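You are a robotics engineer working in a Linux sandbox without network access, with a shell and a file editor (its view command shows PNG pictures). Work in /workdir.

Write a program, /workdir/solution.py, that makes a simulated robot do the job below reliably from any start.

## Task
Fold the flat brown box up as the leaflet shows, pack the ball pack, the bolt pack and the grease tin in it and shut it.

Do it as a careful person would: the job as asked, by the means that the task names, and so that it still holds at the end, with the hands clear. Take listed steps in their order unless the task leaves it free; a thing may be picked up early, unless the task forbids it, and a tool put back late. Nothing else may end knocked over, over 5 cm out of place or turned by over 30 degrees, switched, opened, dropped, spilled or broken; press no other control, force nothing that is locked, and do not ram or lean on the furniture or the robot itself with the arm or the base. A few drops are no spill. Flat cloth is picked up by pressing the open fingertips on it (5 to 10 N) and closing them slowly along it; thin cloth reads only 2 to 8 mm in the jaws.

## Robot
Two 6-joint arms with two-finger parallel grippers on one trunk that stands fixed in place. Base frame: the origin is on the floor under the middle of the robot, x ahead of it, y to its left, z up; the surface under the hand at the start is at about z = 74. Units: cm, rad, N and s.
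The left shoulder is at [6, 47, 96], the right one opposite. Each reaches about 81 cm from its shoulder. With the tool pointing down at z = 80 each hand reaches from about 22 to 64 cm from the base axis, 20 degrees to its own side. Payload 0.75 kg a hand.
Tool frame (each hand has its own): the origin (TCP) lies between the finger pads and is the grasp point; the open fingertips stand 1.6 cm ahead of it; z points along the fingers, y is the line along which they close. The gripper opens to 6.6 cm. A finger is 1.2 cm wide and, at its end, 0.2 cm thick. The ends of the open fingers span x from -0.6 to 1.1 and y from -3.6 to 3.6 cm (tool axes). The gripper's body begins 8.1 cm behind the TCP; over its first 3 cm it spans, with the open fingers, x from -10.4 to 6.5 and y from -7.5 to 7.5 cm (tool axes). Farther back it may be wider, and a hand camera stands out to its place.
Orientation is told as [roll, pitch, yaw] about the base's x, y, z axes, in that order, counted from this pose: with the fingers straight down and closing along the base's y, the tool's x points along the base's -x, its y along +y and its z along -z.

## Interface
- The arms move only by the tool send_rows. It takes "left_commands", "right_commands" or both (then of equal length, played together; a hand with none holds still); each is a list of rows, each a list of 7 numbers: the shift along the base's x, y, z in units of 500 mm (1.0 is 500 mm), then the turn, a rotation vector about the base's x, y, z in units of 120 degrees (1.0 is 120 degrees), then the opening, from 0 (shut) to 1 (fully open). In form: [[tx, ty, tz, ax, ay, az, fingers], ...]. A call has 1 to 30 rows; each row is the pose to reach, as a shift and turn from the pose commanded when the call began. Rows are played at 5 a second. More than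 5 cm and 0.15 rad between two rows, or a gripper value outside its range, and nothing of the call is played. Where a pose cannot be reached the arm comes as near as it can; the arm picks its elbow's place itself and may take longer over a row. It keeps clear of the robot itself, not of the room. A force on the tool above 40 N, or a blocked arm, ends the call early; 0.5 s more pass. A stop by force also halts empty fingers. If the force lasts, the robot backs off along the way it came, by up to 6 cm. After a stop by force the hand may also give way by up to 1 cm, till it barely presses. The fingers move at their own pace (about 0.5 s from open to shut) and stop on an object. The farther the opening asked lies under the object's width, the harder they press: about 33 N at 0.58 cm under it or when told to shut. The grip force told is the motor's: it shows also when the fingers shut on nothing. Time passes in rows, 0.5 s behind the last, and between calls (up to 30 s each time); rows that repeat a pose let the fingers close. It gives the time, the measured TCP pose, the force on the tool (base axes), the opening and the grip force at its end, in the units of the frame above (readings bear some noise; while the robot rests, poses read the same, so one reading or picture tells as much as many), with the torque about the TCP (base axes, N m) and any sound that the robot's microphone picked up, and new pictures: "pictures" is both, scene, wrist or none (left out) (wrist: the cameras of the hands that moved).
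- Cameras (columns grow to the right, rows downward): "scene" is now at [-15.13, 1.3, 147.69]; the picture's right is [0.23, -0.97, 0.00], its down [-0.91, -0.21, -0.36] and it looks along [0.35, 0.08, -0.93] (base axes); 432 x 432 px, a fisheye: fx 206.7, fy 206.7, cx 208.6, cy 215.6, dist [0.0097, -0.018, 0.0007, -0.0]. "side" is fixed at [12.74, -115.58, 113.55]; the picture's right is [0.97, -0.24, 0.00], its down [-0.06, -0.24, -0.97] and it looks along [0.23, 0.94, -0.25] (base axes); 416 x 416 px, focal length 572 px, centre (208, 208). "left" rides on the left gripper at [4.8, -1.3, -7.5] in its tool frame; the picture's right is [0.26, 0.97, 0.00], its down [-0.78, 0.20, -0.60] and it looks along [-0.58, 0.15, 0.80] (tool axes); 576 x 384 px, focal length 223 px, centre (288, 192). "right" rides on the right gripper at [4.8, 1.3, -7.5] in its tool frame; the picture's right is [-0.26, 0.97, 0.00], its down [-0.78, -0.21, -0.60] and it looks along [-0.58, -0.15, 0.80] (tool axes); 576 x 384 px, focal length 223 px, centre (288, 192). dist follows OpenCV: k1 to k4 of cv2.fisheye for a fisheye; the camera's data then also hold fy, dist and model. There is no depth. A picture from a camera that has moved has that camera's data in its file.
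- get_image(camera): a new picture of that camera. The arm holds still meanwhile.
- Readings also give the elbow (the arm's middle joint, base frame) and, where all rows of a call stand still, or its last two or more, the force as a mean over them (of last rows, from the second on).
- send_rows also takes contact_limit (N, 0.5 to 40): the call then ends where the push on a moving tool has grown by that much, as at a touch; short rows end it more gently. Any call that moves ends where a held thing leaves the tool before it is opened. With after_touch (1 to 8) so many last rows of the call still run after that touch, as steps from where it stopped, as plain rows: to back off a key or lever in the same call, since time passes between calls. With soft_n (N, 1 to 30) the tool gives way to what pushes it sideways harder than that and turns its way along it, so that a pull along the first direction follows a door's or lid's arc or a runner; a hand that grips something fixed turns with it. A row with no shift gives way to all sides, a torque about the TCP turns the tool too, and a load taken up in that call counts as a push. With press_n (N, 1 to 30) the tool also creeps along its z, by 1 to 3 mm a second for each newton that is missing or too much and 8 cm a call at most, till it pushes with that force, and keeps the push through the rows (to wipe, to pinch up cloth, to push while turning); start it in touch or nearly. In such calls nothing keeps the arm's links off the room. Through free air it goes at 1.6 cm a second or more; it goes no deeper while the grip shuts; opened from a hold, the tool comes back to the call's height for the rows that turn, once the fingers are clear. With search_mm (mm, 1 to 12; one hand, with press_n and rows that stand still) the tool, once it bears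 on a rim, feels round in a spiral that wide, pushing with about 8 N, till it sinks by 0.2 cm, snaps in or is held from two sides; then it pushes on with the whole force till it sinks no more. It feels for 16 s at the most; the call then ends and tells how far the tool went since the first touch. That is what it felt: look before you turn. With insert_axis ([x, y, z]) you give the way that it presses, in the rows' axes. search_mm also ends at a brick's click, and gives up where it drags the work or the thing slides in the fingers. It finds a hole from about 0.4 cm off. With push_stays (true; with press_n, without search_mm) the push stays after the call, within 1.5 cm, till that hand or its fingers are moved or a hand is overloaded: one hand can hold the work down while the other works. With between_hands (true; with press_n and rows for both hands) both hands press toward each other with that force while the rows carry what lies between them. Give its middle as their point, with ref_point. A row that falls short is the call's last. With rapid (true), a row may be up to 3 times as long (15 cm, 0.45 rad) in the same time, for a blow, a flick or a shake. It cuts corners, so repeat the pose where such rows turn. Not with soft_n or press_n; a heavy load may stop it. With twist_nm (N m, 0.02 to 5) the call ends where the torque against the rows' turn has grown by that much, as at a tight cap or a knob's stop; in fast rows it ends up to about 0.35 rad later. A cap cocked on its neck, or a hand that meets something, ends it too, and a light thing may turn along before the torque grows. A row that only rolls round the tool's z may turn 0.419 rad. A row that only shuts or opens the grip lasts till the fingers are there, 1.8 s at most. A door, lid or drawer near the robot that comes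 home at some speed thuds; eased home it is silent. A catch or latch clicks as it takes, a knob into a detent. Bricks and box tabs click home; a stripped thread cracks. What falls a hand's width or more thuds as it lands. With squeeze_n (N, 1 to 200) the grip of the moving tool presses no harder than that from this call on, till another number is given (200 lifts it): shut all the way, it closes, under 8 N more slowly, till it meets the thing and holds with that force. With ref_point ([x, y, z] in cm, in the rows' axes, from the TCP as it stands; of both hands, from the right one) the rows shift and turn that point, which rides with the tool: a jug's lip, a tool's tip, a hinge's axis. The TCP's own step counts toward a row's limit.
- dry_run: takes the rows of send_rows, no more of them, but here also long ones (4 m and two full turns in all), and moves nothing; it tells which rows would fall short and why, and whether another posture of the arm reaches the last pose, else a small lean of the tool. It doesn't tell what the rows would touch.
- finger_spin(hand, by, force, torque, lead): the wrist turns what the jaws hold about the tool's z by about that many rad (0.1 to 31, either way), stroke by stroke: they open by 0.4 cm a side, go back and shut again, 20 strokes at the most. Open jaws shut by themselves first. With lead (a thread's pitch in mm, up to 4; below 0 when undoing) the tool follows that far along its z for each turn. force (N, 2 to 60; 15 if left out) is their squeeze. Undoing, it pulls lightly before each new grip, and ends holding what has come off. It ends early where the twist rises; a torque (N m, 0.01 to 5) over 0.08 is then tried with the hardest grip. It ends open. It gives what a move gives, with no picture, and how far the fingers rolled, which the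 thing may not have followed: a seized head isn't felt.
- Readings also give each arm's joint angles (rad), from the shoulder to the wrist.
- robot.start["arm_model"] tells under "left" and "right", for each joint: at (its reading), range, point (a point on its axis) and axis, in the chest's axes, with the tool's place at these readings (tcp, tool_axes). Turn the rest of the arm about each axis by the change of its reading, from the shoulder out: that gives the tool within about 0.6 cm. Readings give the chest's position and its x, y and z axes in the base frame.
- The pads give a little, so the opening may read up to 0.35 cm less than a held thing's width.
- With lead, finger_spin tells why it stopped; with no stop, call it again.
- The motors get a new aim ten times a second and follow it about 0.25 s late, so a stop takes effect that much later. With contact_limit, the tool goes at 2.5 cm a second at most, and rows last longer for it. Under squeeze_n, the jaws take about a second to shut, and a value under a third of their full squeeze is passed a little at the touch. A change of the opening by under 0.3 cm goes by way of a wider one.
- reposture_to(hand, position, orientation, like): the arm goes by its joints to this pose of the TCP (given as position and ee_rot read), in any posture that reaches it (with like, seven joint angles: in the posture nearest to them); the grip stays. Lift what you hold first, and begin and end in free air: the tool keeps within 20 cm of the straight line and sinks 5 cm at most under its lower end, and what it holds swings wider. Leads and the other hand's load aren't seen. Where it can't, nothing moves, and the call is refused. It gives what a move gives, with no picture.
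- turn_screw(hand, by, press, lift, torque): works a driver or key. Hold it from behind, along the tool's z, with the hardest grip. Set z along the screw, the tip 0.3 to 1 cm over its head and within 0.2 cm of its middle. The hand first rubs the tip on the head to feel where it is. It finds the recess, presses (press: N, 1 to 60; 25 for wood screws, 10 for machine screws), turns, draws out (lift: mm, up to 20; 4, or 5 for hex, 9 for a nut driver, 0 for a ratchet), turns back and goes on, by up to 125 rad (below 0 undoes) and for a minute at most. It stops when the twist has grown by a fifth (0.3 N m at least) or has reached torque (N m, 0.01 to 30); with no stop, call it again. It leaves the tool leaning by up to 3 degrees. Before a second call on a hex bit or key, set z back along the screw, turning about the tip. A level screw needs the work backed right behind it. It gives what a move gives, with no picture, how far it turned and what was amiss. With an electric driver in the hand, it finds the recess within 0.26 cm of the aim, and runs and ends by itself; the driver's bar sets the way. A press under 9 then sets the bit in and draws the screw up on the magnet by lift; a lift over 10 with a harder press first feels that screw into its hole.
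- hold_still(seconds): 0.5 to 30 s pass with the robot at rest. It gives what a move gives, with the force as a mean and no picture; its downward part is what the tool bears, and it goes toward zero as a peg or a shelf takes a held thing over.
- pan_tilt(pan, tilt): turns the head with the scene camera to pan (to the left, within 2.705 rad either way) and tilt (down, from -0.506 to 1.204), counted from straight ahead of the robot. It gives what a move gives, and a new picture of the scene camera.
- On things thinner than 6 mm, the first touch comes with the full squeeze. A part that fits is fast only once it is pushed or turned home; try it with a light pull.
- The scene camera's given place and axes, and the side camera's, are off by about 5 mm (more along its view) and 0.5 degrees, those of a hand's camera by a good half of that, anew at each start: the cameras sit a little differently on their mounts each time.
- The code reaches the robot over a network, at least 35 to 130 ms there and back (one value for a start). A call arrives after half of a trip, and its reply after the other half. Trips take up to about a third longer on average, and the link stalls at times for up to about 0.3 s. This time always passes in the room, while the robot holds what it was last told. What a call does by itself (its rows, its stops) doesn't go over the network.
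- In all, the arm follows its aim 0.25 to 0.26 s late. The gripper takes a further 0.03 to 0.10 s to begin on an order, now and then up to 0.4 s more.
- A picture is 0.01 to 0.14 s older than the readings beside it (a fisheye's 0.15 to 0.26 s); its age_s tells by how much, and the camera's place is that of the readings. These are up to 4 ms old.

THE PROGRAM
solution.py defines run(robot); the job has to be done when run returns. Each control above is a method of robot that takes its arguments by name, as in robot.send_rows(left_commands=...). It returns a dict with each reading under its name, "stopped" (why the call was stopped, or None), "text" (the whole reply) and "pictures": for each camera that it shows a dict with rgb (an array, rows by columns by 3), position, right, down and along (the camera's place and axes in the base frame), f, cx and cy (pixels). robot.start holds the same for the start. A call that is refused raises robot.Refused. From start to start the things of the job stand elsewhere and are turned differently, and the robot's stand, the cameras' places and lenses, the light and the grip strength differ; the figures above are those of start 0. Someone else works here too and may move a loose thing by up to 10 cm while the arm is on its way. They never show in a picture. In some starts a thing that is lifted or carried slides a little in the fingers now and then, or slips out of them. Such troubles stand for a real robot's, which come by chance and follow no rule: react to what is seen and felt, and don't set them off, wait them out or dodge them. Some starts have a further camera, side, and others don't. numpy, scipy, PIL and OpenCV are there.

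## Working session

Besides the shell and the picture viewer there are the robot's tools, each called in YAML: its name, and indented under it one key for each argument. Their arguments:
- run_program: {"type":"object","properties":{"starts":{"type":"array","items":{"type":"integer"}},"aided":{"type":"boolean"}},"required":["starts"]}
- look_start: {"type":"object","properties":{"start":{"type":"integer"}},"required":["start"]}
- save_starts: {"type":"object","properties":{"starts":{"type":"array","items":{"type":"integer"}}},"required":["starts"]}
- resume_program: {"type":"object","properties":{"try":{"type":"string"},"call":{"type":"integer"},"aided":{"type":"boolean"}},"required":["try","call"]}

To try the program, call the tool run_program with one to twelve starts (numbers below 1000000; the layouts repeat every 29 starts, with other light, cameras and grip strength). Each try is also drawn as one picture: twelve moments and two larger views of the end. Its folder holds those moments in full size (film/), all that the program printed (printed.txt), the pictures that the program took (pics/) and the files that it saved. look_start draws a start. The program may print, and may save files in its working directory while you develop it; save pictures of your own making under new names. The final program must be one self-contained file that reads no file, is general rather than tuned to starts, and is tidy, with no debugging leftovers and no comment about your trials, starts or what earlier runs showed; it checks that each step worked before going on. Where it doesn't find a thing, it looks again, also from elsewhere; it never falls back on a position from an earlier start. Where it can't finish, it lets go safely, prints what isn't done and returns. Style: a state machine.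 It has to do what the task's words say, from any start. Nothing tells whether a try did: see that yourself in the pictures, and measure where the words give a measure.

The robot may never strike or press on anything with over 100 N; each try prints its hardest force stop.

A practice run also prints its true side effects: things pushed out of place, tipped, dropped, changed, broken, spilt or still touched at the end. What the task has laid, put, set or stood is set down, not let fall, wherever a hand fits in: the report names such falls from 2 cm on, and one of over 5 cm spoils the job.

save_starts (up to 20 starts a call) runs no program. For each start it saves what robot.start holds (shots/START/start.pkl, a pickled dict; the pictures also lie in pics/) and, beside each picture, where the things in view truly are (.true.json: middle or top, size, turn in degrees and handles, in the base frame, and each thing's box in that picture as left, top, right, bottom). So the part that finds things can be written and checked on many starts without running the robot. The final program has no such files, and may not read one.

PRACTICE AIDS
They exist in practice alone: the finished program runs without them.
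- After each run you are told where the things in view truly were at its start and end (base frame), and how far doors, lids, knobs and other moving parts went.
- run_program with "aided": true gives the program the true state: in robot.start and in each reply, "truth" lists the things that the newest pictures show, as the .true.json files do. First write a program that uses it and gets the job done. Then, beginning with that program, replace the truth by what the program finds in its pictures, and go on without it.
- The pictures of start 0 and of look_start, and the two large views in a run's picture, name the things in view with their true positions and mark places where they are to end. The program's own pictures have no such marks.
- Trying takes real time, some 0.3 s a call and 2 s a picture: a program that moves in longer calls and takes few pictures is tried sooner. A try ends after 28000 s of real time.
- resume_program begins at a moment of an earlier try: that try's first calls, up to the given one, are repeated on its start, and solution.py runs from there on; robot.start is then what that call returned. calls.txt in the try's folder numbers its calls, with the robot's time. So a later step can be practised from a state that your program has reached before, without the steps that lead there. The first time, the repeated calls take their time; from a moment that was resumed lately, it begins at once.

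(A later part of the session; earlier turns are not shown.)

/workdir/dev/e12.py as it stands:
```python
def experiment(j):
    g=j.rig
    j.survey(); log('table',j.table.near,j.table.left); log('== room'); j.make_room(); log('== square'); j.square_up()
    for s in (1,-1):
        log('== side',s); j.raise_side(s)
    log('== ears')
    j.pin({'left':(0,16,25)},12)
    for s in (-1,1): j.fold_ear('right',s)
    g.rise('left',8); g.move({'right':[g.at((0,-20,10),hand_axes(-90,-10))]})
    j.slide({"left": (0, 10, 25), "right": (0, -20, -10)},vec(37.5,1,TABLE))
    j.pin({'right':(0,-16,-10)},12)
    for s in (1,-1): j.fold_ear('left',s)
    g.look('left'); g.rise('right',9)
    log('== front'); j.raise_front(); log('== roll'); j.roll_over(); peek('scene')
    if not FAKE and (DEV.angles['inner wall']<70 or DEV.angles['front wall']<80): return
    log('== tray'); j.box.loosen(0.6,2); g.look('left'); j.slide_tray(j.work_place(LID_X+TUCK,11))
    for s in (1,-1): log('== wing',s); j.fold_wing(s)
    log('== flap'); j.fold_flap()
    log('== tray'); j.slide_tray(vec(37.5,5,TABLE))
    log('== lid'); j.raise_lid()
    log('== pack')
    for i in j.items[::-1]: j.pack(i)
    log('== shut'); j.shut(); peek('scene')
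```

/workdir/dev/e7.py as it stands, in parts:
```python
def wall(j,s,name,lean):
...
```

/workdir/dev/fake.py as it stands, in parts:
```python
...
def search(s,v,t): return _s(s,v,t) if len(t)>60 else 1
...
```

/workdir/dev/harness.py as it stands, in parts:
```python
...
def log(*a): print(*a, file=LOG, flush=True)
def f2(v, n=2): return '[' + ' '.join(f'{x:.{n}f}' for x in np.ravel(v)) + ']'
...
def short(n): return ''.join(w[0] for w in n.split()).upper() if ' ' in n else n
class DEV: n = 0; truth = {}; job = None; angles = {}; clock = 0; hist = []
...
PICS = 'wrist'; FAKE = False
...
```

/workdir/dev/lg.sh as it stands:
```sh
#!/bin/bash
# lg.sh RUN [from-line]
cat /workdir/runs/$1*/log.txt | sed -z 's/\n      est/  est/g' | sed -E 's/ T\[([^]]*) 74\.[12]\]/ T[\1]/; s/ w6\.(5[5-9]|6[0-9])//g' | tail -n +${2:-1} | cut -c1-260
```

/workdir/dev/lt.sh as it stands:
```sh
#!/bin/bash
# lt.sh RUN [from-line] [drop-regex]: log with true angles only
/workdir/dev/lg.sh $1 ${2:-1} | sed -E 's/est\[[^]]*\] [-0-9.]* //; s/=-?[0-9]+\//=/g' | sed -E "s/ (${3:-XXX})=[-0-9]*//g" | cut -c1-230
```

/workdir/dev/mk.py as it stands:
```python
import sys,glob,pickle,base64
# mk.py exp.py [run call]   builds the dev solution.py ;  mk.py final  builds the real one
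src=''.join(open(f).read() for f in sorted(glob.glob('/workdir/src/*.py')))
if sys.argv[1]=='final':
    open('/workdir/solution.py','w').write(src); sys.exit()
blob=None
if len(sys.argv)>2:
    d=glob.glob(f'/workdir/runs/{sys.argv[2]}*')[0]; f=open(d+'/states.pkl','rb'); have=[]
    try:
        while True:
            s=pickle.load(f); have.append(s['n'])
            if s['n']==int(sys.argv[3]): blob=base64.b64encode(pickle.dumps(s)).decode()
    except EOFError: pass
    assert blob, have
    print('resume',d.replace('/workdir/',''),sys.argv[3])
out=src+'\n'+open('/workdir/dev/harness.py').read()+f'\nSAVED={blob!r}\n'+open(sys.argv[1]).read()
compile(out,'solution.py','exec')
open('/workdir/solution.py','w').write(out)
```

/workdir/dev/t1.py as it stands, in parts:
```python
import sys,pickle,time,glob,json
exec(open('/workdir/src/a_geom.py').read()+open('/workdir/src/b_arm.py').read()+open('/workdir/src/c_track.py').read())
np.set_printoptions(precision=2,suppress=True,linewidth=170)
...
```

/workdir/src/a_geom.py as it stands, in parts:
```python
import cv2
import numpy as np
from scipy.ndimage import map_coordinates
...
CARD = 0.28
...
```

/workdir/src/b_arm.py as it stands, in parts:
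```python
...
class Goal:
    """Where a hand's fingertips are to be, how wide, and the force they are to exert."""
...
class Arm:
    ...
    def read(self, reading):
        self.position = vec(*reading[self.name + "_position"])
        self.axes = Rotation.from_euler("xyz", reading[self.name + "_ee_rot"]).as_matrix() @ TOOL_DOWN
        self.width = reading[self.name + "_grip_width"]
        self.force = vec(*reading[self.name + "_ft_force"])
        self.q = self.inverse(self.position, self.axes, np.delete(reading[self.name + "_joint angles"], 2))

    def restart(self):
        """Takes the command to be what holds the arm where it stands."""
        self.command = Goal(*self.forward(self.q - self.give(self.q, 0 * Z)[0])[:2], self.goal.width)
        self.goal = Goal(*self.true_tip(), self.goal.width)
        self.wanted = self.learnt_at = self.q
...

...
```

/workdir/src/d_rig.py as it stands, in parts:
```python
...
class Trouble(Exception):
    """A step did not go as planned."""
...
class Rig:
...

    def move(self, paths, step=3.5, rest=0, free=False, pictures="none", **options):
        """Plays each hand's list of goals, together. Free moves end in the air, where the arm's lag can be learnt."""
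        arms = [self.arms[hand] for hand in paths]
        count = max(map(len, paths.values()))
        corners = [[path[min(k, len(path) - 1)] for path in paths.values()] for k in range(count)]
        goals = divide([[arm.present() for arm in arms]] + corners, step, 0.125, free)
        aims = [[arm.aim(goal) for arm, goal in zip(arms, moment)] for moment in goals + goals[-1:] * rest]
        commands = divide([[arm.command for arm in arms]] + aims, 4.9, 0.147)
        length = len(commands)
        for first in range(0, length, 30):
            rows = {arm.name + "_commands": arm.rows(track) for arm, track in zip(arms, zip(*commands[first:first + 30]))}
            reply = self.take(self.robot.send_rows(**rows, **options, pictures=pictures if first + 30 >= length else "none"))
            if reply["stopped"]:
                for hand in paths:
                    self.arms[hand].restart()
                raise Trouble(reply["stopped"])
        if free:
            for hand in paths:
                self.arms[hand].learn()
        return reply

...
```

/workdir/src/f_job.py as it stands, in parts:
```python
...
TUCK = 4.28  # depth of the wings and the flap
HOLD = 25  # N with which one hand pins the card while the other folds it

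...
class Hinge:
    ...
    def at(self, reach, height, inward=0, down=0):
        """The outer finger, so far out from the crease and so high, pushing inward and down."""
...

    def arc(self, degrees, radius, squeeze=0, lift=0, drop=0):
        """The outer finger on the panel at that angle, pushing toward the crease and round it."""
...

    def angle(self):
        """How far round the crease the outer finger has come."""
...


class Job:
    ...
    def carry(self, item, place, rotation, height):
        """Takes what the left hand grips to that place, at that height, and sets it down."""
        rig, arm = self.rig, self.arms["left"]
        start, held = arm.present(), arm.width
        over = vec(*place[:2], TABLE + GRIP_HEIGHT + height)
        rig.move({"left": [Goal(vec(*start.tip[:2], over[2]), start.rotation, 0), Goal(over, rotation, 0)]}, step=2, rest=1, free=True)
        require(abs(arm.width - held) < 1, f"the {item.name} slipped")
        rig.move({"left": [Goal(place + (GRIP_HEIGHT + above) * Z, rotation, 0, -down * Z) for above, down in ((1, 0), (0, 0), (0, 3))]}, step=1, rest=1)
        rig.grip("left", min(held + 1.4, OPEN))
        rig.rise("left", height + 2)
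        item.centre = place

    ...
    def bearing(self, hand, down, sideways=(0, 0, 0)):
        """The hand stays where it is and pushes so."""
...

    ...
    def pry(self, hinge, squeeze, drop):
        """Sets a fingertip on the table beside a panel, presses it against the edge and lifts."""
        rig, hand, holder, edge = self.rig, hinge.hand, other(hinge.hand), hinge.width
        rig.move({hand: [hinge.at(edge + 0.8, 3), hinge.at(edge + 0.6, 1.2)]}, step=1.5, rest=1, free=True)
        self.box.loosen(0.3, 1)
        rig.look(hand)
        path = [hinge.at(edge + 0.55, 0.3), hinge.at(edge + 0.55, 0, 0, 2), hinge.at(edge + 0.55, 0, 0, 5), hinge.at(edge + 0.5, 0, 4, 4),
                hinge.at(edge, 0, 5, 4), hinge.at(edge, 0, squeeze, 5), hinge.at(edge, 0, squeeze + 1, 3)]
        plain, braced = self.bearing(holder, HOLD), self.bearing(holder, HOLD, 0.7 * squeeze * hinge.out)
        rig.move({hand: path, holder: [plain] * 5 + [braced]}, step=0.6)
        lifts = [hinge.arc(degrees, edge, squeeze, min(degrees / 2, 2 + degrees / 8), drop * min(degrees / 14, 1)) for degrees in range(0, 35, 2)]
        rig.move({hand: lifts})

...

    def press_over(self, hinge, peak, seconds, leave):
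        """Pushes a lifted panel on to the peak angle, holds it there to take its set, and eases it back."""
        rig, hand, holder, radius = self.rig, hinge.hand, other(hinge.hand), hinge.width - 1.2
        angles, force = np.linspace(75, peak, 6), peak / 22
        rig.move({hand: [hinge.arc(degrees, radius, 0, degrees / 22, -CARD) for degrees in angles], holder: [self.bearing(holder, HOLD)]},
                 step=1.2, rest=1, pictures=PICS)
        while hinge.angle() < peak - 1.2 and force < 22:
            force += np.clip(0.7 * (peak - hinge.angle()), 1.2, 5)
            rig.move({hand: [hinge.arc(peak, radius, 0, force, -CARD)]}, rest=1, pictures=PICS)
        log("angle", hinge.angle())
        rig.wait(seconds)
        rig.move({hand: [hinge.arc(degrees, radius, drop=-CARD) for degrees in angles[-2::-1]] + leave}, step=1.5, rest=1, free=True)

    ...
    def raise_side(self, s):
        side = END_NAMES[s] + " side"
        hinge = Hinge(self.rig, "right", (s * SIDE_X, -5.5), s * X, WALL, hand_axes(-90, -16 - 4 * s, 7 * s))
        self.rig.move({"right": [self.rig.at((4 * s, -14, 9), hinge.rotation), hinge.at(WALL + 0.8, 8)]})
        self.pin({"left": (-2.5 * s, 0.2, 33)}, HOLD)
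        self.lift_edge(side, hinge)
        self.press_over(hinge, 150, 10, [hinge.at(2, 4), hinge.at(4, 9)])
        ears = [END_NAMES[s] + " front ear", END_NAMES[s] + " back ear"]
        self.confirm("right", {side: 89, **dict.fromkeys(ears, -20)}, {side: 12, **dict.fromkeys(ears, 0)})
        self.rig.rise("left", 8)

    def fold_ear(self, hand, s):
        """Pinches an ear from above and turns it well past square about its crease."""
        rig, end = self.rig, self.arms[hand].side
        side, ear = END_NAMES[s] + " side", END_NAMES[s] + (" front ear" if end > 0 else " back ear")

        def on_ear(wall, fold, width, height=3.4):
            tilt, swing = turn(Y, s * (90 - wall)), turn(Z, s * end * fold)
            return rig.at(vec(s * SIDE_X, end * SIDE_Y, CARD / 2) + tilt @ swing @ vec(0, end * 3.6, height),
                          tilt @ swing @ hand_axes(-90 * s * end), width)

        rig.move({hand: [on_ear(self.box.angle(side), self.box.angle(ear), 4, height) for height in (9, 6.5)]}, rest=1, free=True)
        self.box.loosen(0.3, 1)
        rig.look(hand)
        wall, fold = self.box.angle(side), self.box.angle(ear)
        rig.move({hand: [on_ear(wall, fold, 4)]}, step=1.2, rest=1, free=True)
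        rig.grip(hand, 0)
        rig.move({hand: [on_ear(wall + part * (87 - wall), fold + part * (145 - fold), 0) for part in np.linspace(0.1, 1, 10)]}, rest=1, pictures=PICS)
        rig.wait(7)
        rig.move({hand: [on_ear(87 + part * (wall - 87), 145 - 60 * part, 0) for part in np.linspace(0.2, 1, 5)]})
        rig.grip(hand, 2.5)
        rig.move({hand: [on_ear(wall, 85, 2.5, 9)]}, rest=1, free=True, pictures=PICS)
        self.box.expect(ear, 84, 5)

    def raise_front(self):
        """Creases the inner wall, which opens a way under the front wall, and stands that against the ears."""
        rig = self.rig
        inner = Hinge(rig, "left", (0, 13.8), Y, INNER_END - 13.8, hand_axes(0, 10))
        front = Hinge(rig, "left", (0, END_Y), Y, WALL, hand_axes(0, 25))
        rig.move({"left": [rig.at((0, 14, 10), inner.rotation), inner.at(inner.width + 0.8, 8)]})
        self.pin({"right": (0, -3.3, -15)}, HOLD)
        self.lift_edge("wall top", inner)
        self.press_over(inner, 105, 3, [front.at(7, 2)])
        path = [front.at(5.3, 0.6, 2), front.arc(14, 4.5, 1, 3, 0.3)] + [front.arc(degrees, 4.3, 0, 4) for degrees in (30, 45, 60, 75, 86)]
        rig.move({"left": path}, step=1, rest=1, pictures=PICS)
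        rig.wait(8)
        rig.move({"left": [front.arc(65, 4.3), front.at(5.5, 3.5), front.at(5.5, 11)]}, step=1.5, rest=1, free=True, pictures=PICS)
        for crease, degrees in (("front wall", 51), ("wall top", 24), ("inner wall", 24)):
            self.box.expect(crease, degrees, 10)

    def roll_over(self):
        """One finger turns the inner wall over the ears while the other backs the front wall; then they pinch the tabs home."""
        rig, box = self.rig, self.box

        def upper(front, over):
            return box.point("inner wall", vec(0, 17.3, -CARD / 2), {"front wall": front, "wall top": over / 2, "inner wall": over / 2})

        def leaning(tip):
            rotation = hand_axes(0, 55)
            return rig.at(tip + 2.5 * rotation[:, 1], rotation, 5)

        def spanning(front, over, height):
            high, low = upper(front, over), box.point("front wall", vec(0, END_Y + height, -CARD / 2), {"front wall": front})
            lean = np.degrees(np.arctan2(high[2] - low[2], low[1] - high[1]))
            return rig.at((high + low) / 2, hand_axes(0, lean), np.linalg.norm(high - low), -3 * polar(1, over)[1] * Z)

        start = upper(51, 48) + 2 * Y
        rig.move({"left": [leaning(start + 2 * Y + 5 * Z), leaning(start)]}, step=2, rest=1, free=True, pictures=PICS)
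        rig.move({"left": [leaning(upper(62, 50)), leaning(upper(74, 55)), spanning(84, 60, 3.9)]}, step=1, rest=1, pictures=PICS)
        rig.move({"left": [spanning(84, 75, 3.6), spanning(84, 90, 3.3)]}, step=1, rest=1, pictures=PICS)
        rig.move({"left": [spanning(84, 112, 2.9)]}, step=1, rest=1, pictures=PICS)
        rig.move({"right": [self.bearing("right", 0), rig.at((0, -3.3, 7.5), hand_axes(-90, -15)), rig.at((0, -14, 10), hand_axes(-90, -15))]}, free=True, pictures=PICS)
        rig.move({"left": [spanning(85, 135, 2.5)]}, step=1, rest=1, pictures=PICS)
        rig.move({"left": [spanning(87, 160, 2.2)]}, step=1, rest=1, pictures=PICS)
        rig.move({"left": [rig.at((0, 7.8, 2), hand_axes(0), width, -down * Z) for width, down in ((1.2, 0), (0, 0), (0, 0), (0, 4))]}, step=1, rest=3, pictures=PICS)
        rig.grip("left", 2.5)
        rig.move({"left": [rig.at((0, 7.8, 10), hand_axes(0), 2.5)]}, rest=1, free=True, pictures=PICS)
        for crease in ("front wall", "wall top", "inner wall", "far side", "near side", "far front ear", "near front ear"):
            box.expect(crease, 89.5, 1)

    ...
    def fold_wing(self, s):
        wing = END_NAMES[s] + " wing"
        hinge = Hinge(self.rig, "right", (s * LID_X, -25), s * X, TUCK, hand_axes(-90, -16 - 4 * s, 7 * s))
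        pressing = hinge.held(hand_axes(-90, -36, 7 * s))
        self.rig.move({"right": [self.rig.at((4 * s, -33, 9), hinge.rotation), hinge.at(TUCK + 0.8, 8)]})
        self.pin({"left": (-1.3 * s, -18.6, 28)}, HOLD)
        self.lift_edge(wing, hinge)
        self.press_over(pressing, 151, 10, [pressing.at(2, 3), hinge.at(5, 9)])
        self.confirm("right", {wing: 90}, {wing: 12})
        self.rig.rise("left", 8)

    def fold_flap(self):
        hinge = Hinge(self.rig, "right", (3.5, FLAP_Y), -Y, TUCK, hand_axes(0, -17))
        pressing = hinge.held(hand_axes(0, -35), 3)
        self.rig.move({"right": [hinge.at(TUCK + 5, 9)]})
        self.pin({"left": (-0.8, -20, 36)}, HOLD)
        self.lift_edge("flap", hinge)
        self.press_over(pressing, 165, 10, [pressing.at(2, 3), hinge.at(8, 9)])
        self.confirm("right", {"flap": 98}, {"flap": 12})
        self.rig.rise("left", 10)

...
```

```bash
cd /workdir; echo "--5"; dev/lt.sh 028_start5 1 'FBE|NBE' | sed -n '/== front/,/== tray/p' | head -40; echo "--2"; dev/lt.sh 028_start2 1 'FBE|NBE' | sed -n '/== ears/,/== front/p' | tail -24
```

```text
--5
== front
156 t=304 |l [-0.23 16.63 8.66] d[-0.23 -0.12 0.09] e0.4 F[4 -3 -2]
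157 t=306 |r [0.09 -3.13 1.71] d[0.09 0.17 -0.20] e0.1 F[-1 0 2]
158 see right 0.39/7 T[38.0 -0.4] 0 FS=91 NS=91 FFE=85 NFE=85
159 t=308 |r [0.06 -3.63 0.30] d[0.06 -0.33 -0.12] e0.5 F[1 4 22]
160 t=310 |l [-0.33 16.70 1.80] d[-0.33 0.15 0.03] e0.5 F[-3 4 2]
161 see left 0.86/38 T[38.0 -0.4] 0 FS=91 NS=91 FFE=85 NFE=85
162 t=313 |l [-0.11 15.80 0.64] d[-0.11 -0.15 0.07] e1.2 F[-6 20 10] |r [0.03 -3.66 0.28] d[0.07 -0.35 -0.13] e0.2 F[4 -6 21]
163 t=317 |l [-0.02 14.18 4.02] d[-0.02 -0.85 0.43] e2.0 F[2 8 -2]
held 0.8636363636363636 T[38.0 -0.5] 0 FS=91 NS=91 FFE=85 NFE=85 WT=14 IW=38
165 t=319 |l [-0.07 16.52 4.12] d[-0.07 -0.23 0.05] e0.6 F[4 -4 -4] |r [0.05 -3.76 0.30] d[0.10 -0.44 -0.11] e0.4 F[2 3 21]
166 t=320 |l [-0.14 16.65 1.77] d[-0.14 0.10 -0.00] e0.2 F[-3 2 1]
167 see left 0.74/32 T[38.0 -0.5] 0 FS=91 NS=91 FFE=85 NFE=85 WT=1 IW=16
168 t=323 |l [-0.26 15.28 0.65] d[-0.26 -0.67 0.07] e0.9 F[-5 10 5] |r [0.07 -3.65 0.28] d[0.10 -0.46 -0.13] e0.4 F[5 -1 21]
169 t=327 |l [-0.13 13.47 3.62] d[-0.13 -1.55 0.63] e2.5 F[0 5 -1]
held 0.875 T[38.0 -0.5] 0 FS=91 NS=90 FFE=85 NFE=85 FW=6 WT=11 IW=35
171 t=329 |l [-0.15 12.87 4.66] d[-0.15 -0.54 0.21] e1.2 F[-1 5 -3] |r [0.07 -3.65 0.29] d[0.10 -0.46 -0.12] e0.4 F[2 3 25]
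172 t=331 |l [0.02 9.49 4.79] d[0.02 0.03 -0.12] e0.6 F[-5 9 1] |r [0.07 -3.66 0.29] d[0.10 -0.47 -0.12] e0.4 F[1 3 24]  T[38.0 -0.6] 0 FS=91 NS=90 FFE=85 NFE=85 FW=12 WT=15 IW=89
angle 104.58736604423737
174 t=337 |l [0.15 12.20 3.36] d[0.15 0.04 -0.04] e0.4 F[5 -3 -3]
175 t=341 |l [1.21 4.68 7.73] d[1.21 -0.78 2.05] e3.0 F[-1 7 16] w6.51  T[38.6 -1.4] -1 FS=89 NS=88 FFE=89 NFE=89 FW=81 WT=19 IW=68
177 t=352 |l [-0.21 10.54 12.36] d[-0.21 -0.12 -0.04] e0.3 F[-1 -0 -3]  T[38.6 -1.4] -1 FS=89 NS=88 FFE=86 NFE=86 FW=44 WT=9 IW=50
== roll
178 t=355 |l [0.09 14.85 6.16] d[0.09 0.11 0.14] e0.2 F[-4 2 2] w5.03  T[38.6 -1.4] -1 FS=89 NS=88 FFE=86 NFE=86 FW=44 WT=9 IW=50
179 t=358 |l [0.05 7.66 5.58] d[0.05 0.33 -0.43] e0.5 F[-3 4 4] w4.90  T[38.6 -1.4] -1 FS=89 NS=88 FFE=88 NFE=87 FW=66 WT=14 IW=70
180 t=359 |l [0.10 7.02 4.64] d[0.10 0.13 -0.28] e0.3 F[-0 1 -0] w4.65  T[38.6 -1.4] -1 FS=89 NS=88 FFE=88 NFE=88 FW=70 WT=18 IW=88
181 t=361 |l [0.14 6.81 4.03] d[0.14 -0.03 -0.04] e0.2 F[-3 3 6] w4.19  T[38.6 -1.4] -1 FS=89 NS=89 FFE=88 NFE=88 FW=73 WT=20 IW=100
182 t=363 |r [0.06 -14.25 10.06] d[0.06 -0.25 0.06] e0.5 F[4 4 -1]  T[38.6 -1.4] -1 FS=89 NS=89 FFE=88 NFE=88 FW=73 WT=20 IW=100
183 t=364 |l [0.28 6.37 4.08] d[0.28 -0.62 0.85] e1.4 F[-5 4 12] w3.54  T[38.8 -1.5] -1 FS=91 NS=91 FFE=92 NFE=92 FW=77 WT=8 IW=114
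184 t=366 |l [0.38 6.14 4.02] d[0.38 -1.25 1.48] e2.2 F[-4 3 15] w3.25  T[38.8 -1.5] -1 FS=92 NS=92 FFE=92 NFE=92 FW=82 WT=4 IW=122
185 t=368 |l [0.21 7.09 2.61] d[0.21 -0.71 0.61] e1.0 F[-0 -0 9] w1.20  T[38.7 -1.0] -1 FS=92 NS=92 FFE=90 NFE=90 FW=91 WT=40 IW=130
186 t=371 |l [0.20 7.18 2.66] d[0.20 -0.62 0.66] e0.9 F[-3 3 0] w2.48
187 t=372 |l [-0.08 7.62 9.81] d[-0.08 -0.18 -0.19] e0.4 F[0 -0 -3] w2.53  T[38.4 0.7 79.7] -1 tilt11 FS=92 NS=92 FFE=90 NFE=90 FW=88 WT=32 IW=116
188 peek scene T[38.4 0.7 79.7] -1 tilt11 FS=92 NS=92 FFE=90 NFE=90 FW=88 WT=32 IW=116
== tray
--2
127 see scene 0.99/280 T[38.0 0.0] 2 FS=92 NS=89 FFE=-41 NFE=-25
128 t=242 |r [-0.09 -15.94 1.84] d[-0.09 0.06 -0.03] e0.1 F[1 0 2]
129 see right 1.00/76 T[38.0 0.0] 2 FS=92 NS=89 FFE=-41 NFE=-25
130 t=244 |r [0.07 -16.12 0.37] d[0.07 -0.12 0.00] e0.3 F[-2 -0 9]
131 t=246 |l [9.94 11.21 6.91] d[0.19 0.09 0.21] e0.4 F[1 -1 2] w3.99
132 see left 0.77/70 T[38.1 0.0] 2 FS=92 NS=89 FFE=-41 NFE=-25
133 t=248 |l [9.94 11.19 3.41] d[0.01 0.09 -0.19] e0.2 F[-4 4 1] w3.99
134 t=249 |l [10.03 11.15 3.44] d[0.08 -0.04 0.03] e0.3 F[2 0 6] w0.20
136 t=256 |l [6.71 4.92 3.57] d[-0.06 0.07 -0.08] e0.4 F[-8 8 1] w0.19  T[38.1 0.0] 1 FS=87 NS=89 FFE=144 NFE=-25
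138 t=267 |l [4.94 8.07 3.36] d[0.04 -0.04 -0.00] e0.6 F[7 -8 -3] w0.20
139 t=268 |l [4.99 8.09 3.48] d[0.08 -0.03 0.11] e0.3 F[6 -6 -3] w2.48
140 t=270 |l [4.64 8.13 9.03] d[-0.01 0.02 0.07] e0.1 F[-1 0 -3] w2.48  T[38.1 0.0] 1 FS=92 NS=89 FFE=86 NFE=-25
141   ! left hand out of reach, approached as far as the arm can: row 17 (row 17: joint 6 at its end (1 is at the shoulder); short by 0.4 cm and 0.052 rad)
141 t=274 |l [-9.69 11.07 9.16] d[0.46 -0.02 2.53] e2.6 F[4 -4 -2] w4.09
142 see left 1.00/33 T[38.1 0.0] 1 FS=92 NS=89 FFE=86 NFE=-25
143 t=276 |l [-9.82 10.75 6.20] d[0.30 -0.33 2.66] e2.6 F[2 1 2] w4.09
144 t=277 |l [-10.03 11.02 7.10] d[-0.21 0.27 0.90] e1.1 F[-0 -1 -2] w0.01
146 t=285 |l [-6.50 4.64 5.78] d[0.27 -0.21 2.14] e2.4 F[-2 4 0] w0.01  T[38.1 0.0] 1 FS=92 NS=89 FFE=86 NFE=-25
148 t=295 |l [-4.87 7.72 5.71] d[0.19 -0.40 2.17] e2.3 F[3 -6 -3] w0.01
149 t=296 |l [-4.88 7.72 5.73] d[0.19 -0.39 2.19] e1.9 F[4 -5 -3] w2.53
150 t=298 |l [-4.90 7.80 11.32] d[0.17 -0.32 2.18] e2.0 F[0 0 -3] w2.53  T[38.1 0.0] 1 FS=92 NS=89 FFE=86 NFE=-25
151 see left 0.78/52 T[38.1 0.0] 1 FS=92 NS=89 FFE=86 NFE=-25
152 t=300 |r [0.10 -16.28 9.43] d[0.15 -0.19 0.06] e0.1 F[0 0 -3]
== front
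```

```bash
cd /workdir; echo "--10"; dev/lt.sh 028_start10 | sed -n '/== side 1/,$p' | head -24; echo "--13"; dev/lt.sh 028_start13 1 'FBE|NBE' | sed -n '/== side 1/,/== ears/p' | grep -v '^held' | grep -E 'angle|FS|NS' | cut -c1-170 | head -24
```

```text
--10
== side 1
48 t=77 |r [11.37 -5.60 8.54] d[-0.10 -0.10 -0.04] e0.2 F[-8 -4 0]
49 t=79 |l [-2.67 0.22 2.12] d[-0.17 0.02 0.05] e0.3 F[1 -1 3]
50 see left 0.96/97 T[41.4 -6.2] 0
51 t=81 |l [-2.41 0.32 0.55] d[0.09 0.12 -0.01] e0.9 F[-2 4 31]
52 t=83 |r [11.36 -5.54 1.78] d[0.08 -0.04 0.00] e0.2 F[1 0 2]
53 see right 0.94/61 T[41.4 -6.2] 0
54 t=86 |r [10.71 -5.61 0.44] d[0.04 -0.11 -0.14] e0.1 F[15 -1 1] |l [-2.36 0.23 0.57] d[0.10 0.08 0.01] e2.1 F[-16 6 27]
55 t=90 |r [5.93 -2.23 3.10] d[-3.83 3.27 -0.45] e4.8 F[4 4 -1]
held 0.3684210526315789 T[41.4 -6.2] 0 FS=10
57 t=92 |r [11.48 -5.56 4.00] d[0.00 -0.06 -0.08] e0.1 F[-8 -4 2] |l [-2.37 0.22 0.60] d[0.08 0.06 0.04] e2.1 F[-0 -0 29]
58 t=93 |r [11.26 -5.54 1.83] d[-0.02 -0.04 0.06] e0.2 F[1 1 1]
59 see right 0.94/60 T[41.4 -6.2] 0 FS=10
60 t=95 |r [10.58 -5.57 0.43] d[-0.09 -0.07 -0.15] e0.2 F[16 2 1] |l [-2.34 0.30 0.58] d[0.08 0.07 0.02] e1.9 F[-10 4 28]
61 t=100 |r [9.64 -5.50 2.76] d[-0.13 0.00 -0.18] e1.0 F[15 1 -3]
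held 0.6764705882352942 T[41.4 -6.2] 0 FS=37
63 t=101 |r [8.12 -5.48 4.19] d[-0.07 0.02 -0.18] e0.6 F[12 4 -3] |l [-2.35 0.30 0.60] d[0.07 0.07 0.04] e1.8 F[-3 4 29]
64 t=103 |r [2.23 -5.53 3.43] d[0.41 -0.03 0.52] e0.9 F[7 1 10] |l [-2.34 0.31 0.59] d[0.08 0.08 0.03] e1.8 F[-3 3 29]  T[41.4 -6.2] 0 FS=140 FFE=-9 FBE=-9
65 t=104 |r [2.02 -5.57 3.17] d[0.20 -0.07 0.26] e1.3 F[7 1 10]  T[41.4 -6.2] 0 FS=144 FFE=-19 FBE=-19
66 t=105 |r [1.81 -5.60 2.90] d[-0.02 -0.10 -0.01] e1.7 F[8 -1 14]  T[41.4 -6.2] 0 FS=148 FFE=-30 FBE=-30
67 t=106 |r [1.63 -5.61 2.61] d[-0.20 -0.11 -0.30] e1.8 F[9 2 12]  T[41.4 -6.2] 0 FS=153 FFE=-48 FBE=-48
angle 153.18391884520992
69 t=120 |r [9.33 -5.49 9.56] d[-0.04 0.01 -0.02] e0.3 F[-4 -1 -2]
favours 0.8768472906403941
--13
60 see right 0.92/60 T[40.6 -5.7] 1 FS=11
65 t=100 |r [2.17 -5.46 3.48] d[0.35 0.04 0.57] e0.9 F[6 1 9] |l [-2.79 0.29 0.53] d[-0.11 0.06 -0.03] e1.3 F[-3 2 28]  T[40.6 -5.7] 1 FS=140 FFE=-9
66 t=100 |r [1.95 -5.49 3.23] d[0.13 0.01 0.32] e1.0 F[4 -1 12]  T[40.6 -5.7] 1 FS=144 FFE=-18
67 t=101 |r [1.78 -5.50 2.98] d[-0.04 -0.00 0.08] e1.2 F[8 0 15]  T[40.6 -5.7] 1 FS=148 FFE=-29
68 t=102 |r [1.59 -5.51 2.72] d[-0.23 -0.01 -0.19] e1.2 F[9 1 14]  T[40.6 -5.7] 1 FS=152 FFE=-45
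angle 152.08062648560596
71 see right 0.98/177 T[40.5 -5.7] 0 FS=95 FFE=-41
75 see left 0.97/124 T[40.7 -5.8] 1 FS=92 FFE=-41
78 see right 0.77/75 T[40.7 -5.8] 1 FS=91 FFE=-41
84 see right 0.76/74 T[40.7 -5.8] 1 FS=91 NS=10 FFE=-40
89 t=147 |r [-1.89 -5.53 3.21] d[-0.06 -0.03 0.37] e0.2 F[-10 -7 14] |l [2.37 0.54 0.53] d[0.19 0.06 -0.04] e1.3 F[-0 2 26]  T[40.8 -5.8] 1 FS=91 NS=143 FFE=-40 NFE=-16
90 t=148 |r [-1.72 -5.54 3.00] d[0.10 -0.04 0.16] e0.3 F[-9 -4 12]  T[40.8 -5.8] 1 FS=91 NS=147 FFE=-40 NFE=-27
91 t=149 |r [-1.69 -5.55 2.96] d[0.13 -0.05 0.12] e0.3 F[-8 -0 12]  T[40.8 -5.8] 1 FS=91 NS=147 FFE=-40 NFE=-29
92 t=150 |r [-1.63 -5.53 2.88] d[0.19 -0.03 0.04] e0.3 F[-8 -2 13]  T[40.8 -5.8] 1 FS=91 NS=148 FFE=-40 NFE=-33
angle 149.21787242348887
95 see right 0.98/100 T[40.8 -5.8] 1 FS=91 NS=90 FFE=-40 NFE=-24
```

```bash
cd /workdir; echo "--13"; dev/lt.sh 028_start13 1 'FBE|NBE|FS|NS|FFE|NFE' | sed -n '/== front/,/== roll/p' | cut -c1-190; echo "--2"; dev/lt.sh 028_start2 1 'FBE|NBE|FS|NS|FFE|NFE' | sed -n '/== front/,/== tray/p' | cut -c1-190
```

```text
--13
== front
156 t=299 |l [-0.16 16.60 8.62] d[-0.16 -0.15 0.05] e0.5 F[4 -5 -1]
157 t=301 |r [-0.19 -3.34 1.95] d[-0.19 -0.04 0.04] e0.3 F[1 1 2]
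158 see right 0.35/6 T[38.4 -0.1] 1
159 t=303 |r [0.24 -3.43 0.31] d[0.24 -0.13 -0.10] e0.3 F[-3 0 24]
160 t=305 |l [-0.18 16.58 1.90] d[-0.18 0.03 0.13] e0.8 F[-3 3 3]
161 see left 0.86/38 T[38.4 -0.1] 1
162 t=308 |l [-0.03 15.81 0.65] d[-0.03 -0.14 0.07] e1.2 F[-4 22 8] |r [0.24 -3.30 0.31] d[0.26 -0.14 -0.11] e0.2 F[-1 -10 25]
163 t=312 |l [0.06 14.56 3.89] d[0.06 -0.46 0.30] e2.3 F[0 12 2]
held 0.8571428571428571 T[38.4 -0.1] 1 WT=16 IW=30
165 t=314 |l [-0.21 16.56 4.07] d[-0.21 -0.19 -0.00] e0.5 F[3 -3 -3] |r [0.24 -3.30 0.30] d[0.26 -0.14 -0.11] e0.3 F[-2 -1 27]
166 t=315 |l [-0.09 16.58 1.85] d[-0.09 0.03 0.08] e0.5 F[-2 2 1]
167 see left 0.73/32 T[38.4 -0.1] 1 WT=2 IW=14
168 t=317 |l [-0.11 15.37 0.67] d[-0.11 -0.58 0.10] e1.0 F[-2 10 7] |r [0.26 -3.23 0.30] d[0.27 -0.13 -0.11] e0.3 F[0 -5 23]
169 t=322 |l [-0.14 13.48 3.60] d[-0.14 -1.55 0.61] e2.0 F[1 6 -2]
held 0.8636363636363636 T[38.4 -0.1] 1 FW=8 WT=13 IW=31
171 t=323 |l [-0.16 12.88 4.46] d[-0.16 -0.53 0.01] e1.0 F[-1 4 -4] |r [0.25 -3.23 0.30] d[0.27 -0.14 -0.12] e0.2 F[-3 -2 27]
172 t=325 |l [0.21 9.52 4.90] d[0.21 0.06 -0.01] e0.8 F[-3 8 2] |r [0.26 -3.25 0.30] d[0.27 -0.15 -0.11] e0.3 F[-2 -1 27]  T[38.4 -0.1] 1 FW=42 WT=10 IW=23
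angle 103.8065872294835
174 t=332 |l [0.03 12.02 3.39] d[0.03 -0.14 -0.00] e0.3 F[4 -4 -3]
175 t=335 |l [0.05 5.36 5.70] d[0.05 -0.10 0.01] e0.8 F[-4 8 1]  T[38.4 -0.1] 1 FW=89 WT=4 IW=15
177 t=347 |l [-0.16 10.67 12.23] d[-0.16 0.01 -0.17] e0.4 F[0 0 -4] w6.54  T[38.4 -0.1] 1 FW=51 WT=4 IW=15
== roll
    log('== front'); j.raise_front(); log('== roll'); j.roll_over(); peek('scene')
                                                      ~~~~~~~~~~~^^
  File "solution.py", line 1099, in roll_over
    rig.move({"left": [spanning(87, 160, 2.2)]}, step=1, rest=1, pictures=PICS)
    ~~~~~~~~^^^^^^^^^^^^^^^^^^^^^^^^^^^^^^^^^^^^^^^^^^^^^^^^^^^^^^^^^^^^^^^^^^^
  File "solution.py", line 1236, in move
    try: return _move(self, paths, *a, **k)
                ~~~~~^^^^^^^^^^^^^^^^^^^^^^
  File "solution.py", line 661, in move
    raise Trouble(reply["stopped"])
<run_path>.Trouble: stopped in row 3 (left hand): the held thing left the tool; the commanded pose is now the measured one

END 184 t=361 T[38.4 -0.2] 1 FW=89 WT=95 IW=55
--2
== front
153 t=301 |l [0.14 16.57 9.71] d[0.14 -0.18 1.14] e1.0 F[5 -4 -2]
154 t=304 |r [-0.12 -3.32 1.86] d[-0.12 -0.02 -0.05] e0.4 F[0 0 2]
155 see right 0.52/11 T[38.1 -0.1] 1
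156 t=305 |r [0.03 -3.34 0.43] d[0.03 -0.04 0.01] e0.4 F[1 3 28]
157 t=308 |l [0.14 16.47 2.94] d[0.14 -0.08 1.17] e1.2 F[-2 2 2]
158 see left 0.86/38 T[38.1 -0.1] 1
159 t=311 |l [-0.07 15.78 0.66] d[-0.07 -0.17 0.09] e1.3 F[-5 22 8] |r [-0.07 -3.28 0.43] d[0.01 -0.05 0.01] e0.2 F[3 -9 25]
160 t=315 |l [-0.06 14.05 4.09] d[-0.06 -0.97 0.49] e2.3 F[2 10 1]
held 0.7727272727272727 T[38.1 -0.1] 1 FW=3 WT=16 IW=37
162 t=316 |l [0.00 16.46 4.19] d[0.00 -0.29 0.11] e0.3 F[5 -4 -3] |r [-0.06 -3.28 0.42] d[0.01 -0.05 0.00] e0.2 F[1 1 28]
163 t=318 |l [-0.02 16.57 1.79] d[-0.02 0.02 0.02] e0.4 F[-3 3 2]
164 see left 0.70/31 T[38.1 -0.1] 1 WT=3 IW=14
165 t=321 |l [-0.36 15.25 0.66] d[-0.36 -0.70 0.09] e0.7 F[-3 12 8] |r [-0.05 -3.20 0.43] d[0.01 -0.06 0.01] e0.2 F[1 -5 26]
166 t=325 |l [-0.16 13.55 3.67] d[-0.16 -1.47 0.67] e2.0 F[-0 4 -2]
held 0.8636363636363636 T[38.1 -0.1] 1 FW=6 WT=13 IW=32
168 t=327 |l [-0.16 12.94 4.61] d[-0.16 -0.47 0.16] e0.7 F[-2 4 -2] |r [-0.05 -3.20 0.42] d[0.01 -0.07 0.01] e0.3 F[0 2 28]
169 t=329 |l [-0.00 9.42 4.81] d[-0.00 -0.04 -0.10] e0.7 F[-4 9 2] |r [-0.04 -3.21 0.43] d[0.02 -0.07 0.01] e0.4 F[0 1 29]  T[38.1 -0.1] 1 FW=12 WT=17 IW=88
angle 105.39183649507203
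171 t=335 |l [0.16 12.11 3.46] d[0.16 -0.05 0.07] e1.0 F[5 -4 -3]
172 t=339 |l [1.57 5.11 7.77] d[1.57 -0.35 2.09] e3.2 F[-0 8 17] w6.53  T[38.7 -0.9] -2 FW=78 WT=16 IW=67
174 t=351 |l [-0.04 10.70 12.40] d[-0.04 0.04 0.00] e0.2 F[-1 1 -3]  T[38.7 -0.9] -2 FW=46 WT=7 IW=49
== roll
175 t=354 |l [0.06 14.68 5.93] d[0.06 -0.06 -0.09] e1.4 F[-2 1 3] w5.00  T[38.7 -0.9] -2 FW=46 WT=7 IW=49
176 t=356 |l [-0.16 7.58 5.73] d[-0.16 0.25 -0.28] e0.5 F[-4 5 3] w4.93  T[38.7 -0.9] -2 FW=67 WT=12 IW=72
177 t=358 |l [-0.15 6.98 4.79] d[-0.15 0.10 -0.12] e0.8 F[0 1 -1] w4.67  T[38.7 -0.9] -2 FW=72 WT=15 IW=89
178 t=359 |l [-0.10 6.99 4.10] d[-0.10 0.15 0.03] e1.4 F[-3 5 3] w4.37  T[38.7 -0.9] -2 FW=72 WT=16 IW=104
179 t=362 |r [0.17 -14.10 9.97] d[0.17 -0.10 -0.03] e0.6 F[5 5 -2]  T[38.7 -0.9] -2 FW=72 WT=16 IW=104
180 t=363 |l [0.18 6.43 4.29] d[0.18 -0.56 1.06] e1.4 F[-5 4 12] w3.59  T[39.0 -1.1] -2 FW=76 WT=4 IW=116
181 t=365 |l [0.31 6.25 4.37] d[0.31 -1.14 1.83] e2.3 F[-4 3 16] w3.43  T[39.0 -1.2] -2 FW=78 WT=2 IW=120
182 t=372 |l [0.54 6.34 4.56] d[0.54 -1.46 2.56] e3.0 F[-0 0 26] w2.40  T[39.1 -1.1] -3 FW=86 WT=-0 IW=130
183 t=373 |l [0.03 7.31 2.54] d[0.03 -0.49 0.54] e2.0 F[1 1 8] w2.29
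184 t=375 |l [-0.19 7.56 10.25] d[-0.19 -0.24 0.25] e2.5 F[2 -1 -2] w2.41  T[39.5 1.2 79.7] 1 tilt13 FW=89 WT=12 IW=134 BW=2 lid=2
185 peek scene T[39.5 1.2 79.7] 1 tilt13 FW=89 WT=12 IW=134 BW=2 lid=2
== tray
```

```bash
cd /workdir; ls runs/023_start5 runs/028_start5; for s in 5 13; do echo "--$s"; dev/lt.sh 023_start$s 1 'FBE|NBE|FS|NS|FFE|NFE' | sed -n '/== front/,$p' | grep -E 'WT=|IW=|FW=' | cut -c1-190 | head -14; done
```

```text
runs/023_start5:
calls.txt
film
film.png
log.txt
pics
printed.txt
solution.py
states.pkl

runs/028_start5:
calls.txt
film
film.png
log.txt
pics
printed.txt
solution.py
states.pkl
--5
136 t=281 |l [-0.07 15.09 3.50] d[-0.07 0.10 -0.17] e2.0 F[-3 16 2] |r [-0.05 -3.47 0.33] d[-0.06 -0.18 -0.08] e0.5 F[-1 -9 22] w6.51  T[38.1 -0.6] 1 WT=15 IW=18
139 see left 0.88/35 T[38.1 -0.6] 1 WT=1 IW=3
140 t=289 |l [0.25 13.51 4.51] d[0.10 0.06 0.06] e0.7 F[-1 7 -1] |r [0.03 -3.43 0.33] d[-0.05 -0.18 -0.08] e0.7 F[-3 -7 23] w6.51  T[38.1 -0.6] 1 WT=18 IW=38
141 t=291 |l [0.53 10.26 1.97] d[0.53 0.73 -0.22] e1.0 F[-6 12 2] |r [0.03 -3.43 0.33] d[-0.05 -0.18 -0.09] e0.8 F[-2 -1 24] w6.51  T[38.1 -0.6] 1 FW=16 WT=14 IW=30
142 t=293 |l [0.50 7.02 5.52] d[0.50 -0.29 0.40] e1.4 F[1 5 -5]  T[38.1 -0.6] 1 FW=67 WT=6 IW=17
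143 t=294 |l [0.38 5.17 5.99] d[0.38 -0.14 0.29] e1.2 F[-3 10 2]  T[38.1 -0.6] 1 FW=92 WT=6 IW=17
146 see left 0.47/28 T[38.1 -0.6] 1 FW=53 WT=6 IW=17
END 146 t=309 T[38.1 -0.6] 1 FW=53 WT=6 IW=17
--13
136 t=275 |l [0.03 15.04 3.59] d[0.07 -0.07 -0.08] e1.9 F[-2 16 1] |r [0.15 -3.30 0.30] d[0.18 -0.14 -0.11] e0.1 F[-1 -7 20] w6.54  T[38.4 0.0] 1 WT=15 IW=18
139 see left 0.91/40 T[38.4 0.0] 1 WT=2 IW=5
140 t=282 |l [0.19 13.35 4.55] d[0.14 -0.08 0.10] e0.8 F[-1 5 -2] |r [0.19 -3.31 0.30] d[0.19 -0.16 -0.12] e0.5 F[-2 -5 22] w6.54  T[38.4 0.0] 1 FW=6 WT=22 IW=28
141 t=284 |l [0.46 10.03 2.07] d[0.46 0.50 -0.11] e0.8 F[-5 10 3] |r [0.19 -3.30 0.31] d[0.20 -0.15 -0.10] e0.3 F[-3 -2 23] w6.54  T[38.4 0.0] 1 FW=17 WT=18 IW=24
142 t=286 |l [0.44 6.91 5.51] d[0.44 -0.40 0.39] e1.1 F[1 5 -5]  T[38.4 0.0] 1 FW=67 WT=8 IW=13
143 t=288 |l [0.37 5.10 5.95] d[0.37 -0.21 0.26] e1.2 F[-4 10 3]  T[38.4 0.0] 1 FW=91 WT=8 IW=13
146 see left 0.58/42 T[38.4 0.0] 1 FW=53 WT=8 IW=13
147 t=305 |l [-0.05 16.24 5.39] d[-0.05 -0.08 -0.06] e0.3 F[-2 2 4] w5.99  T[38.4 0.0] 1 FW=53 WT=8 IW=13
148 t=308 |l [-0.07 6.80 5.43] d[-0.07 0.10 -0.05] e0.3 F[-4 6 5] w5.57  T[38.4 0.0] 1 FW=94 WT=22 IW=29
149 t=310 |l [0.14 6.31 5.37] d[0.14 -0.08 1.75] e1.4 F[-13 15 21] w4.14  T[38.4 0.0] 1 FW=94 WT=36 IW=44
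150 t=313 |r [0.28 -14.15 9.92] d[0.28 -0.15 -0.08] e0.7 F[4 4 -1]  T[38.7 -0.4] 1 FW=94 WT=38 IW=47
151 t=314 |l [0.56 5.75 5.54] d[0.56 -1.52 3.17] e3.8 F[-9 7 26] w3.23  T[38.9 -0.5] 1 FW=93 WT=25 IW=66
152 t=321 |l [0.60 5.85 5.56] d[0.60 -1.95 3.56] e4.2 F[-6 6 27] w2.85  T[38.9 -0.5] 1 FW=92 WT=21 IW=77
154 t=325 |l [0.11 7.72 10.03] d[0.11 -0.08 0.03] e5.1 F[1 -0 -3] w2.52  T[38.8 -4.1] 0 FW=54 WT=18 IW=41
```

```bash
cd /workdir; grep -n -A22 'def raise_front' runs/023_start5/solution.py | cut -c1-200;  grep -n -A16 'def lift_edge' runs/023_start5/solution.py | cut -c1-200
```

```text
1032:    def raise_front(self):
1033-        """Pries up the inner wall, which gives a hold under the front wall, and stands that against the ears."""
1034-        rig = self.rig
1035-        inner = Hinge(rig, "left", (0, 13.8), Y, INNER_END - 13.8, hand_axes(0, 10))
1036-        front = Hinge(rig, "left", (0, END_Y), Y, WALL, hand_axes(0, 25))
1037-        rig.move({"left": [rig.at((0, 14, 10), inner.rotation), inner.at(inner.width + 0.8, 8)]})
1038-        self.pin({"right": (0, -3.3, -15)}, 22)
1039-        self.lift_edge("wall top", inner, 0.7)
1040-        rig.move({"left": [front.at(7, 2), front.at(5.3, 0.6, 2), front.arc(14, 4.5, 1, 3, 0.3)], "right": [self.bearing("right", 22)]}, step=1, pictures=PICS)
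1041-        rig.move({"left": [front.arc(degrees, 4.3, 0, 3 + degrees / 30) for degrees in (30, 45, 60)]}, step=1, pictures=PICS)
1042-        rig.move({"left": [front.arc(degrees, 4.3, 0, 3 + degrees / 30) for degrees in (75, 88)]}, step=1, rest=1, pictures=PICS)
1043-        rig.wait(10)
1044-        rig.move({"left": [front.arc(65, 4.3), front.at(6.5, 3.5), front.at(6.5, 11)]}, step=1.5, rest=1, free=True)
1045-        self.confirm("left", {"front wall": 55, "wall top": 20, "inner wall": 8}, {"front wall": 8, "wall top": 20, "inner wall": 8})
1046-
1047-    def roll_over(self):
1048-        """One finger turns the inner wall over the ears while the other backs the front wall; then they pinch the tabs home."""
1049-        rig, box = self.rig, self.box
1050-
1051-        def upper(front, over):
1052-            return box.point("inner wall", vec(0, 17.3, -CARD / 2), {"front wall": front, "wall top": min(over * 0.7, 90), "inner wall": max(over * 0.3, over - 90)})
1053-
1054-        def leaning(tip, push):
970:    def lift_edge(self, crease, hinge, stiffness=1.0):
971-        """Pries a flat panel up a little, lets it settle, then gets the fingertip under it and lifts it halfway."""
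972-        edge, holder = hinge.width, other(hinge.hand)
973-        self.pry(hinge, 12, [hinge.arc(degrees, edge, 12, stiffness * (2 + degrees / 7)) for degrees in (4, 10, 18, 27, 35)])
974-        self.rig.move({hinge.hand: [hinge.arc(33, edge, 4, 2), hinge.at(edge + 0.8, 3.5)], holder: [self.bearing(holder, 22)]}, step=0.8)
975-        self.box.expect(crease, 9, 4)
976-        self.pry(hinge, 7, [hinge.arc(degrees, edge, squeeze, stiffness * (2 + degrees / 20), 0.7)
977-                            for degrees, squeeze in ((14, 7), (28, 7), (43, 5), (58, 2))])
978-
979-    def press_over(self, hinge, angles, seconds):
980-        """Pushes a lifted panel on through these angles, holds it there to take its set, and eases it back."""
981-        rig, hand, holder, radius = self.rig, hinge.hand, other(hinge.hand), hinge.width - 1.2
982-        rig.move({hand: [hinge.arc(degrees, radius, 0, degrees / 22, -CARD) for degrees in angles], holder: [self.bearing(holder, 22)]},
983-                 step=1.2, rest=1, pictures=PICS)
984-        rig.wait(seconds)
985-        back = [hinge.arc(degrees, radius, drop=-CARD) for degrees in angles[-2::-1]]
986-        rig.move({hand: back + [hinge.at(2, radius), hinge.at(4, 9)]}, step=1.5, rest=1, free=True)
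```

```bash
cd /workdir; python3 - <<'E'
import re
p='src/f_job.py'; s=open(p).read()
s=s.replace("HOLD = 25 ","HOLD = 22 ")
s=s.replace("0.7 * squeeze * hinge.out","0.5 * squeeze * hinge.out")
a=s.index("        angles, force = np.linspace(75, peak, 6)"); b=s.index("        rig.move({hand: [hinge.arc(degrees, radius, drop=-CARD) for degrees in angles[-2::-1]]")
s=s[:a]+'''        angles, force, short, held = np.linspace(75, peak, 6), peak / 22, [], 0
        rig.move({hand: [hinge.arc(degrees, radius, 0, degrees / 22, -CARD) for degrees in angles], holder: [self.bearing(holder, HOLD)]},
                 step=1.2, rest=1, pictures=PICS)
        while sum(degrees < 2.5 for degrees in short) < 7 and len(short) < 16:
            short.append(peak - hinge.angle())
            force = np.clip(force + np.clip(0.45 * short[-1], -3, 4), 0, 22)
            rig.move({hand: [hinge.arc(peak, radius, 0, force, -CARD)]}, rest=4)
        log("short", f2(short, 1), force)
'''+s[b:]
s=s.replace("angles, force, short, held = np.linspace(75, peak, 6), peak / 22, [], 0","angles, force, short = np.linspace(75, peak, 6), peak / 22, []")
s=s.replace("def press_over(self, hinge, peak, seconds, leave):","def press_over(self, hinge, peak, leave):")
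s=s.replace("self.press_over(hinge, 150, 10, ","self.press_over(hinge, 152, ").replace("self.press_over(pressing, 151, 10, ","self.press_over(pressing, 152, ").replace("self.press_over(pressing, 165, 10, ","self.press_over(pressing, 165, ")
s=s.replace('''        self.press_over(inner, 105, 3, [front.at(7, 2)])
        path = [front.at(5.3, 0.6, 2),''','''        path = [front.at(7, 2), front.at(5.3, 0.6, 2),''')
s=s.replace('(("front wall", 51), ("wall top", 24), ("inner wall", 24))','(("front wall", 51), ("wall top", 6), ("inner wall", 15))')
s=s.replace('"""Creases the inner wall, which opens','"""Pries up the inner wall, which opens')
s=s.replace("start = upper(51, 48) + 2 * Y","start = upper(51, 24) + 2 * Y")
s=s.replace("[leaning(upper(62, 50)), leaning(upper(74, 55)), spanning(84, 60, 3.9)]","[leaning(upper(62, 30)), leaning(upper(76, 40)), spanning(86, 58, 3.9)]")
s=s.replace("spanning(84, 75, 3.6), spanning(84, 90, 3.3)","spanning(86, 75, 3.6), spanning(86, 90, 3.3)").replace("spanning(84, 112, 2.9)","spanning(86, 112, 2.9)").replace("spanning(85, 135, 2.5)","spanning(87, 135, 2.5)").replace("spanning(87, 160, 2.2)","spanning(88, 160, 2.2)")
s=s.replace('''        rig.move({hand: [on_ear(self.box.angle(side), self.box.angle(ear), 4, height) for height in (9, 6.5)]}, rest=1, free=True)''','''        rig.move({hand: [on_ear(self.box.angle(side), -8, 5.5, height) for height in (9, 6.5)]}, rest=1, free=True)''')
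s=s.replace('''wall, fold = self.box.angle(side), self.box.angle(ear)
        rig.move({hand: [on_ear(wall, fold, 4)]}''','''wall, fold = self.box.angle(side), max(self.box.angle(ear), -8)
        rig.move({hand: [on_ear(wall, fold, 5.5)]}''')
s=s.replace('''Goal(over, rotation, 0)]}, step=2, rest=1, free=True)''','''Goal(over, rotation, 0)]}, step=2, rest=1, free=True, laden=True)''')
open(p,'w').write(s)
p='src/d_rig.py'; s=open(p).read()
s=s.replace('''def move(self, paths, step=3.5, rest=0, free=False, pictures="none", **options):''','''def move(self, paths, step=3.5, rest=0, free=False, laden=False, pictures="none"):''')
s=s.replace('''**rows, **options, pictures''','''**rows, pictures''')
s=s.replace('''            if reply["stopped"]:
                for hand in paths:
                    self.arms[hand].restart()
                raise Trouble(reply["stopped"])
''','''            stop = reply["stopped"] or ("a hand fell short" if "out of reach" in reply["text"] else None)
            if stop:
                for arm in arms:
                    arm.restart()
                if laden or "left the tool" not in stop:
                    raise Trouble(stop)
                played = min(first + int(re.search(r"row (\\d+)", stop)[1]), len(goals))
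                return self.move(dict(zip(paths, zip(*goals[played - 1:]))), step, rest, free, laden, pictures)
''')
s=s.replace('''where the arm's lag can be learnt."""''','''where the arm's lag can be learnt.

        Card that springs off the fingers stops a call like a dropped thing does; unless the hand is laden, the move goes on.
        """''')
open(p,'w').write(s)
p='src/a_geom.py'; s=open(p).read()
s=s.replace("import cv2\n","import re\n\nimport cv2\n",1); open(p,'w').write(s)
p='dev/e12.py'; s=open(p).read()
s=s.replace("(DEV.angles['inner wall']<70 or DEV.angles['front wall']<80)","(DEV.angles['inner wall']<70 or DEV.angles['wall top']<70 or DEV.angles['front wall']<80)"); open(p,'w').write(s)
E
python3 dev/mk.py dev/e12.py && python3 dev/fake.py 2 | sed -n '/== ears/,/== tray/p;/END/,$p' | cut -c1-200
```

```text
== ears
== front
WARN 175 gap=2.4
== roll
WARN 179 left box inner wall=1.4
WARN 180 left box inner wall=0.7
WARN 181 left box inner wall=0.6
WARN 182 left box inner wall=0.6
WARN 183 left box inner wall=0.4
WARN 184 left box inner wall=0.6
WARN 185 left box inner wall=1.1
WARN 186 left box inner wall=1.1
== tray
END 340 t=645 est[37.5 5.0] 0.0 FS=90 NS=90 FFE=90 NFE=90 FBE=84 NBE=84 FW=90 WT=90 IW=90 BW=52 lid=5 FW=90 NW=90 flap=98
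```

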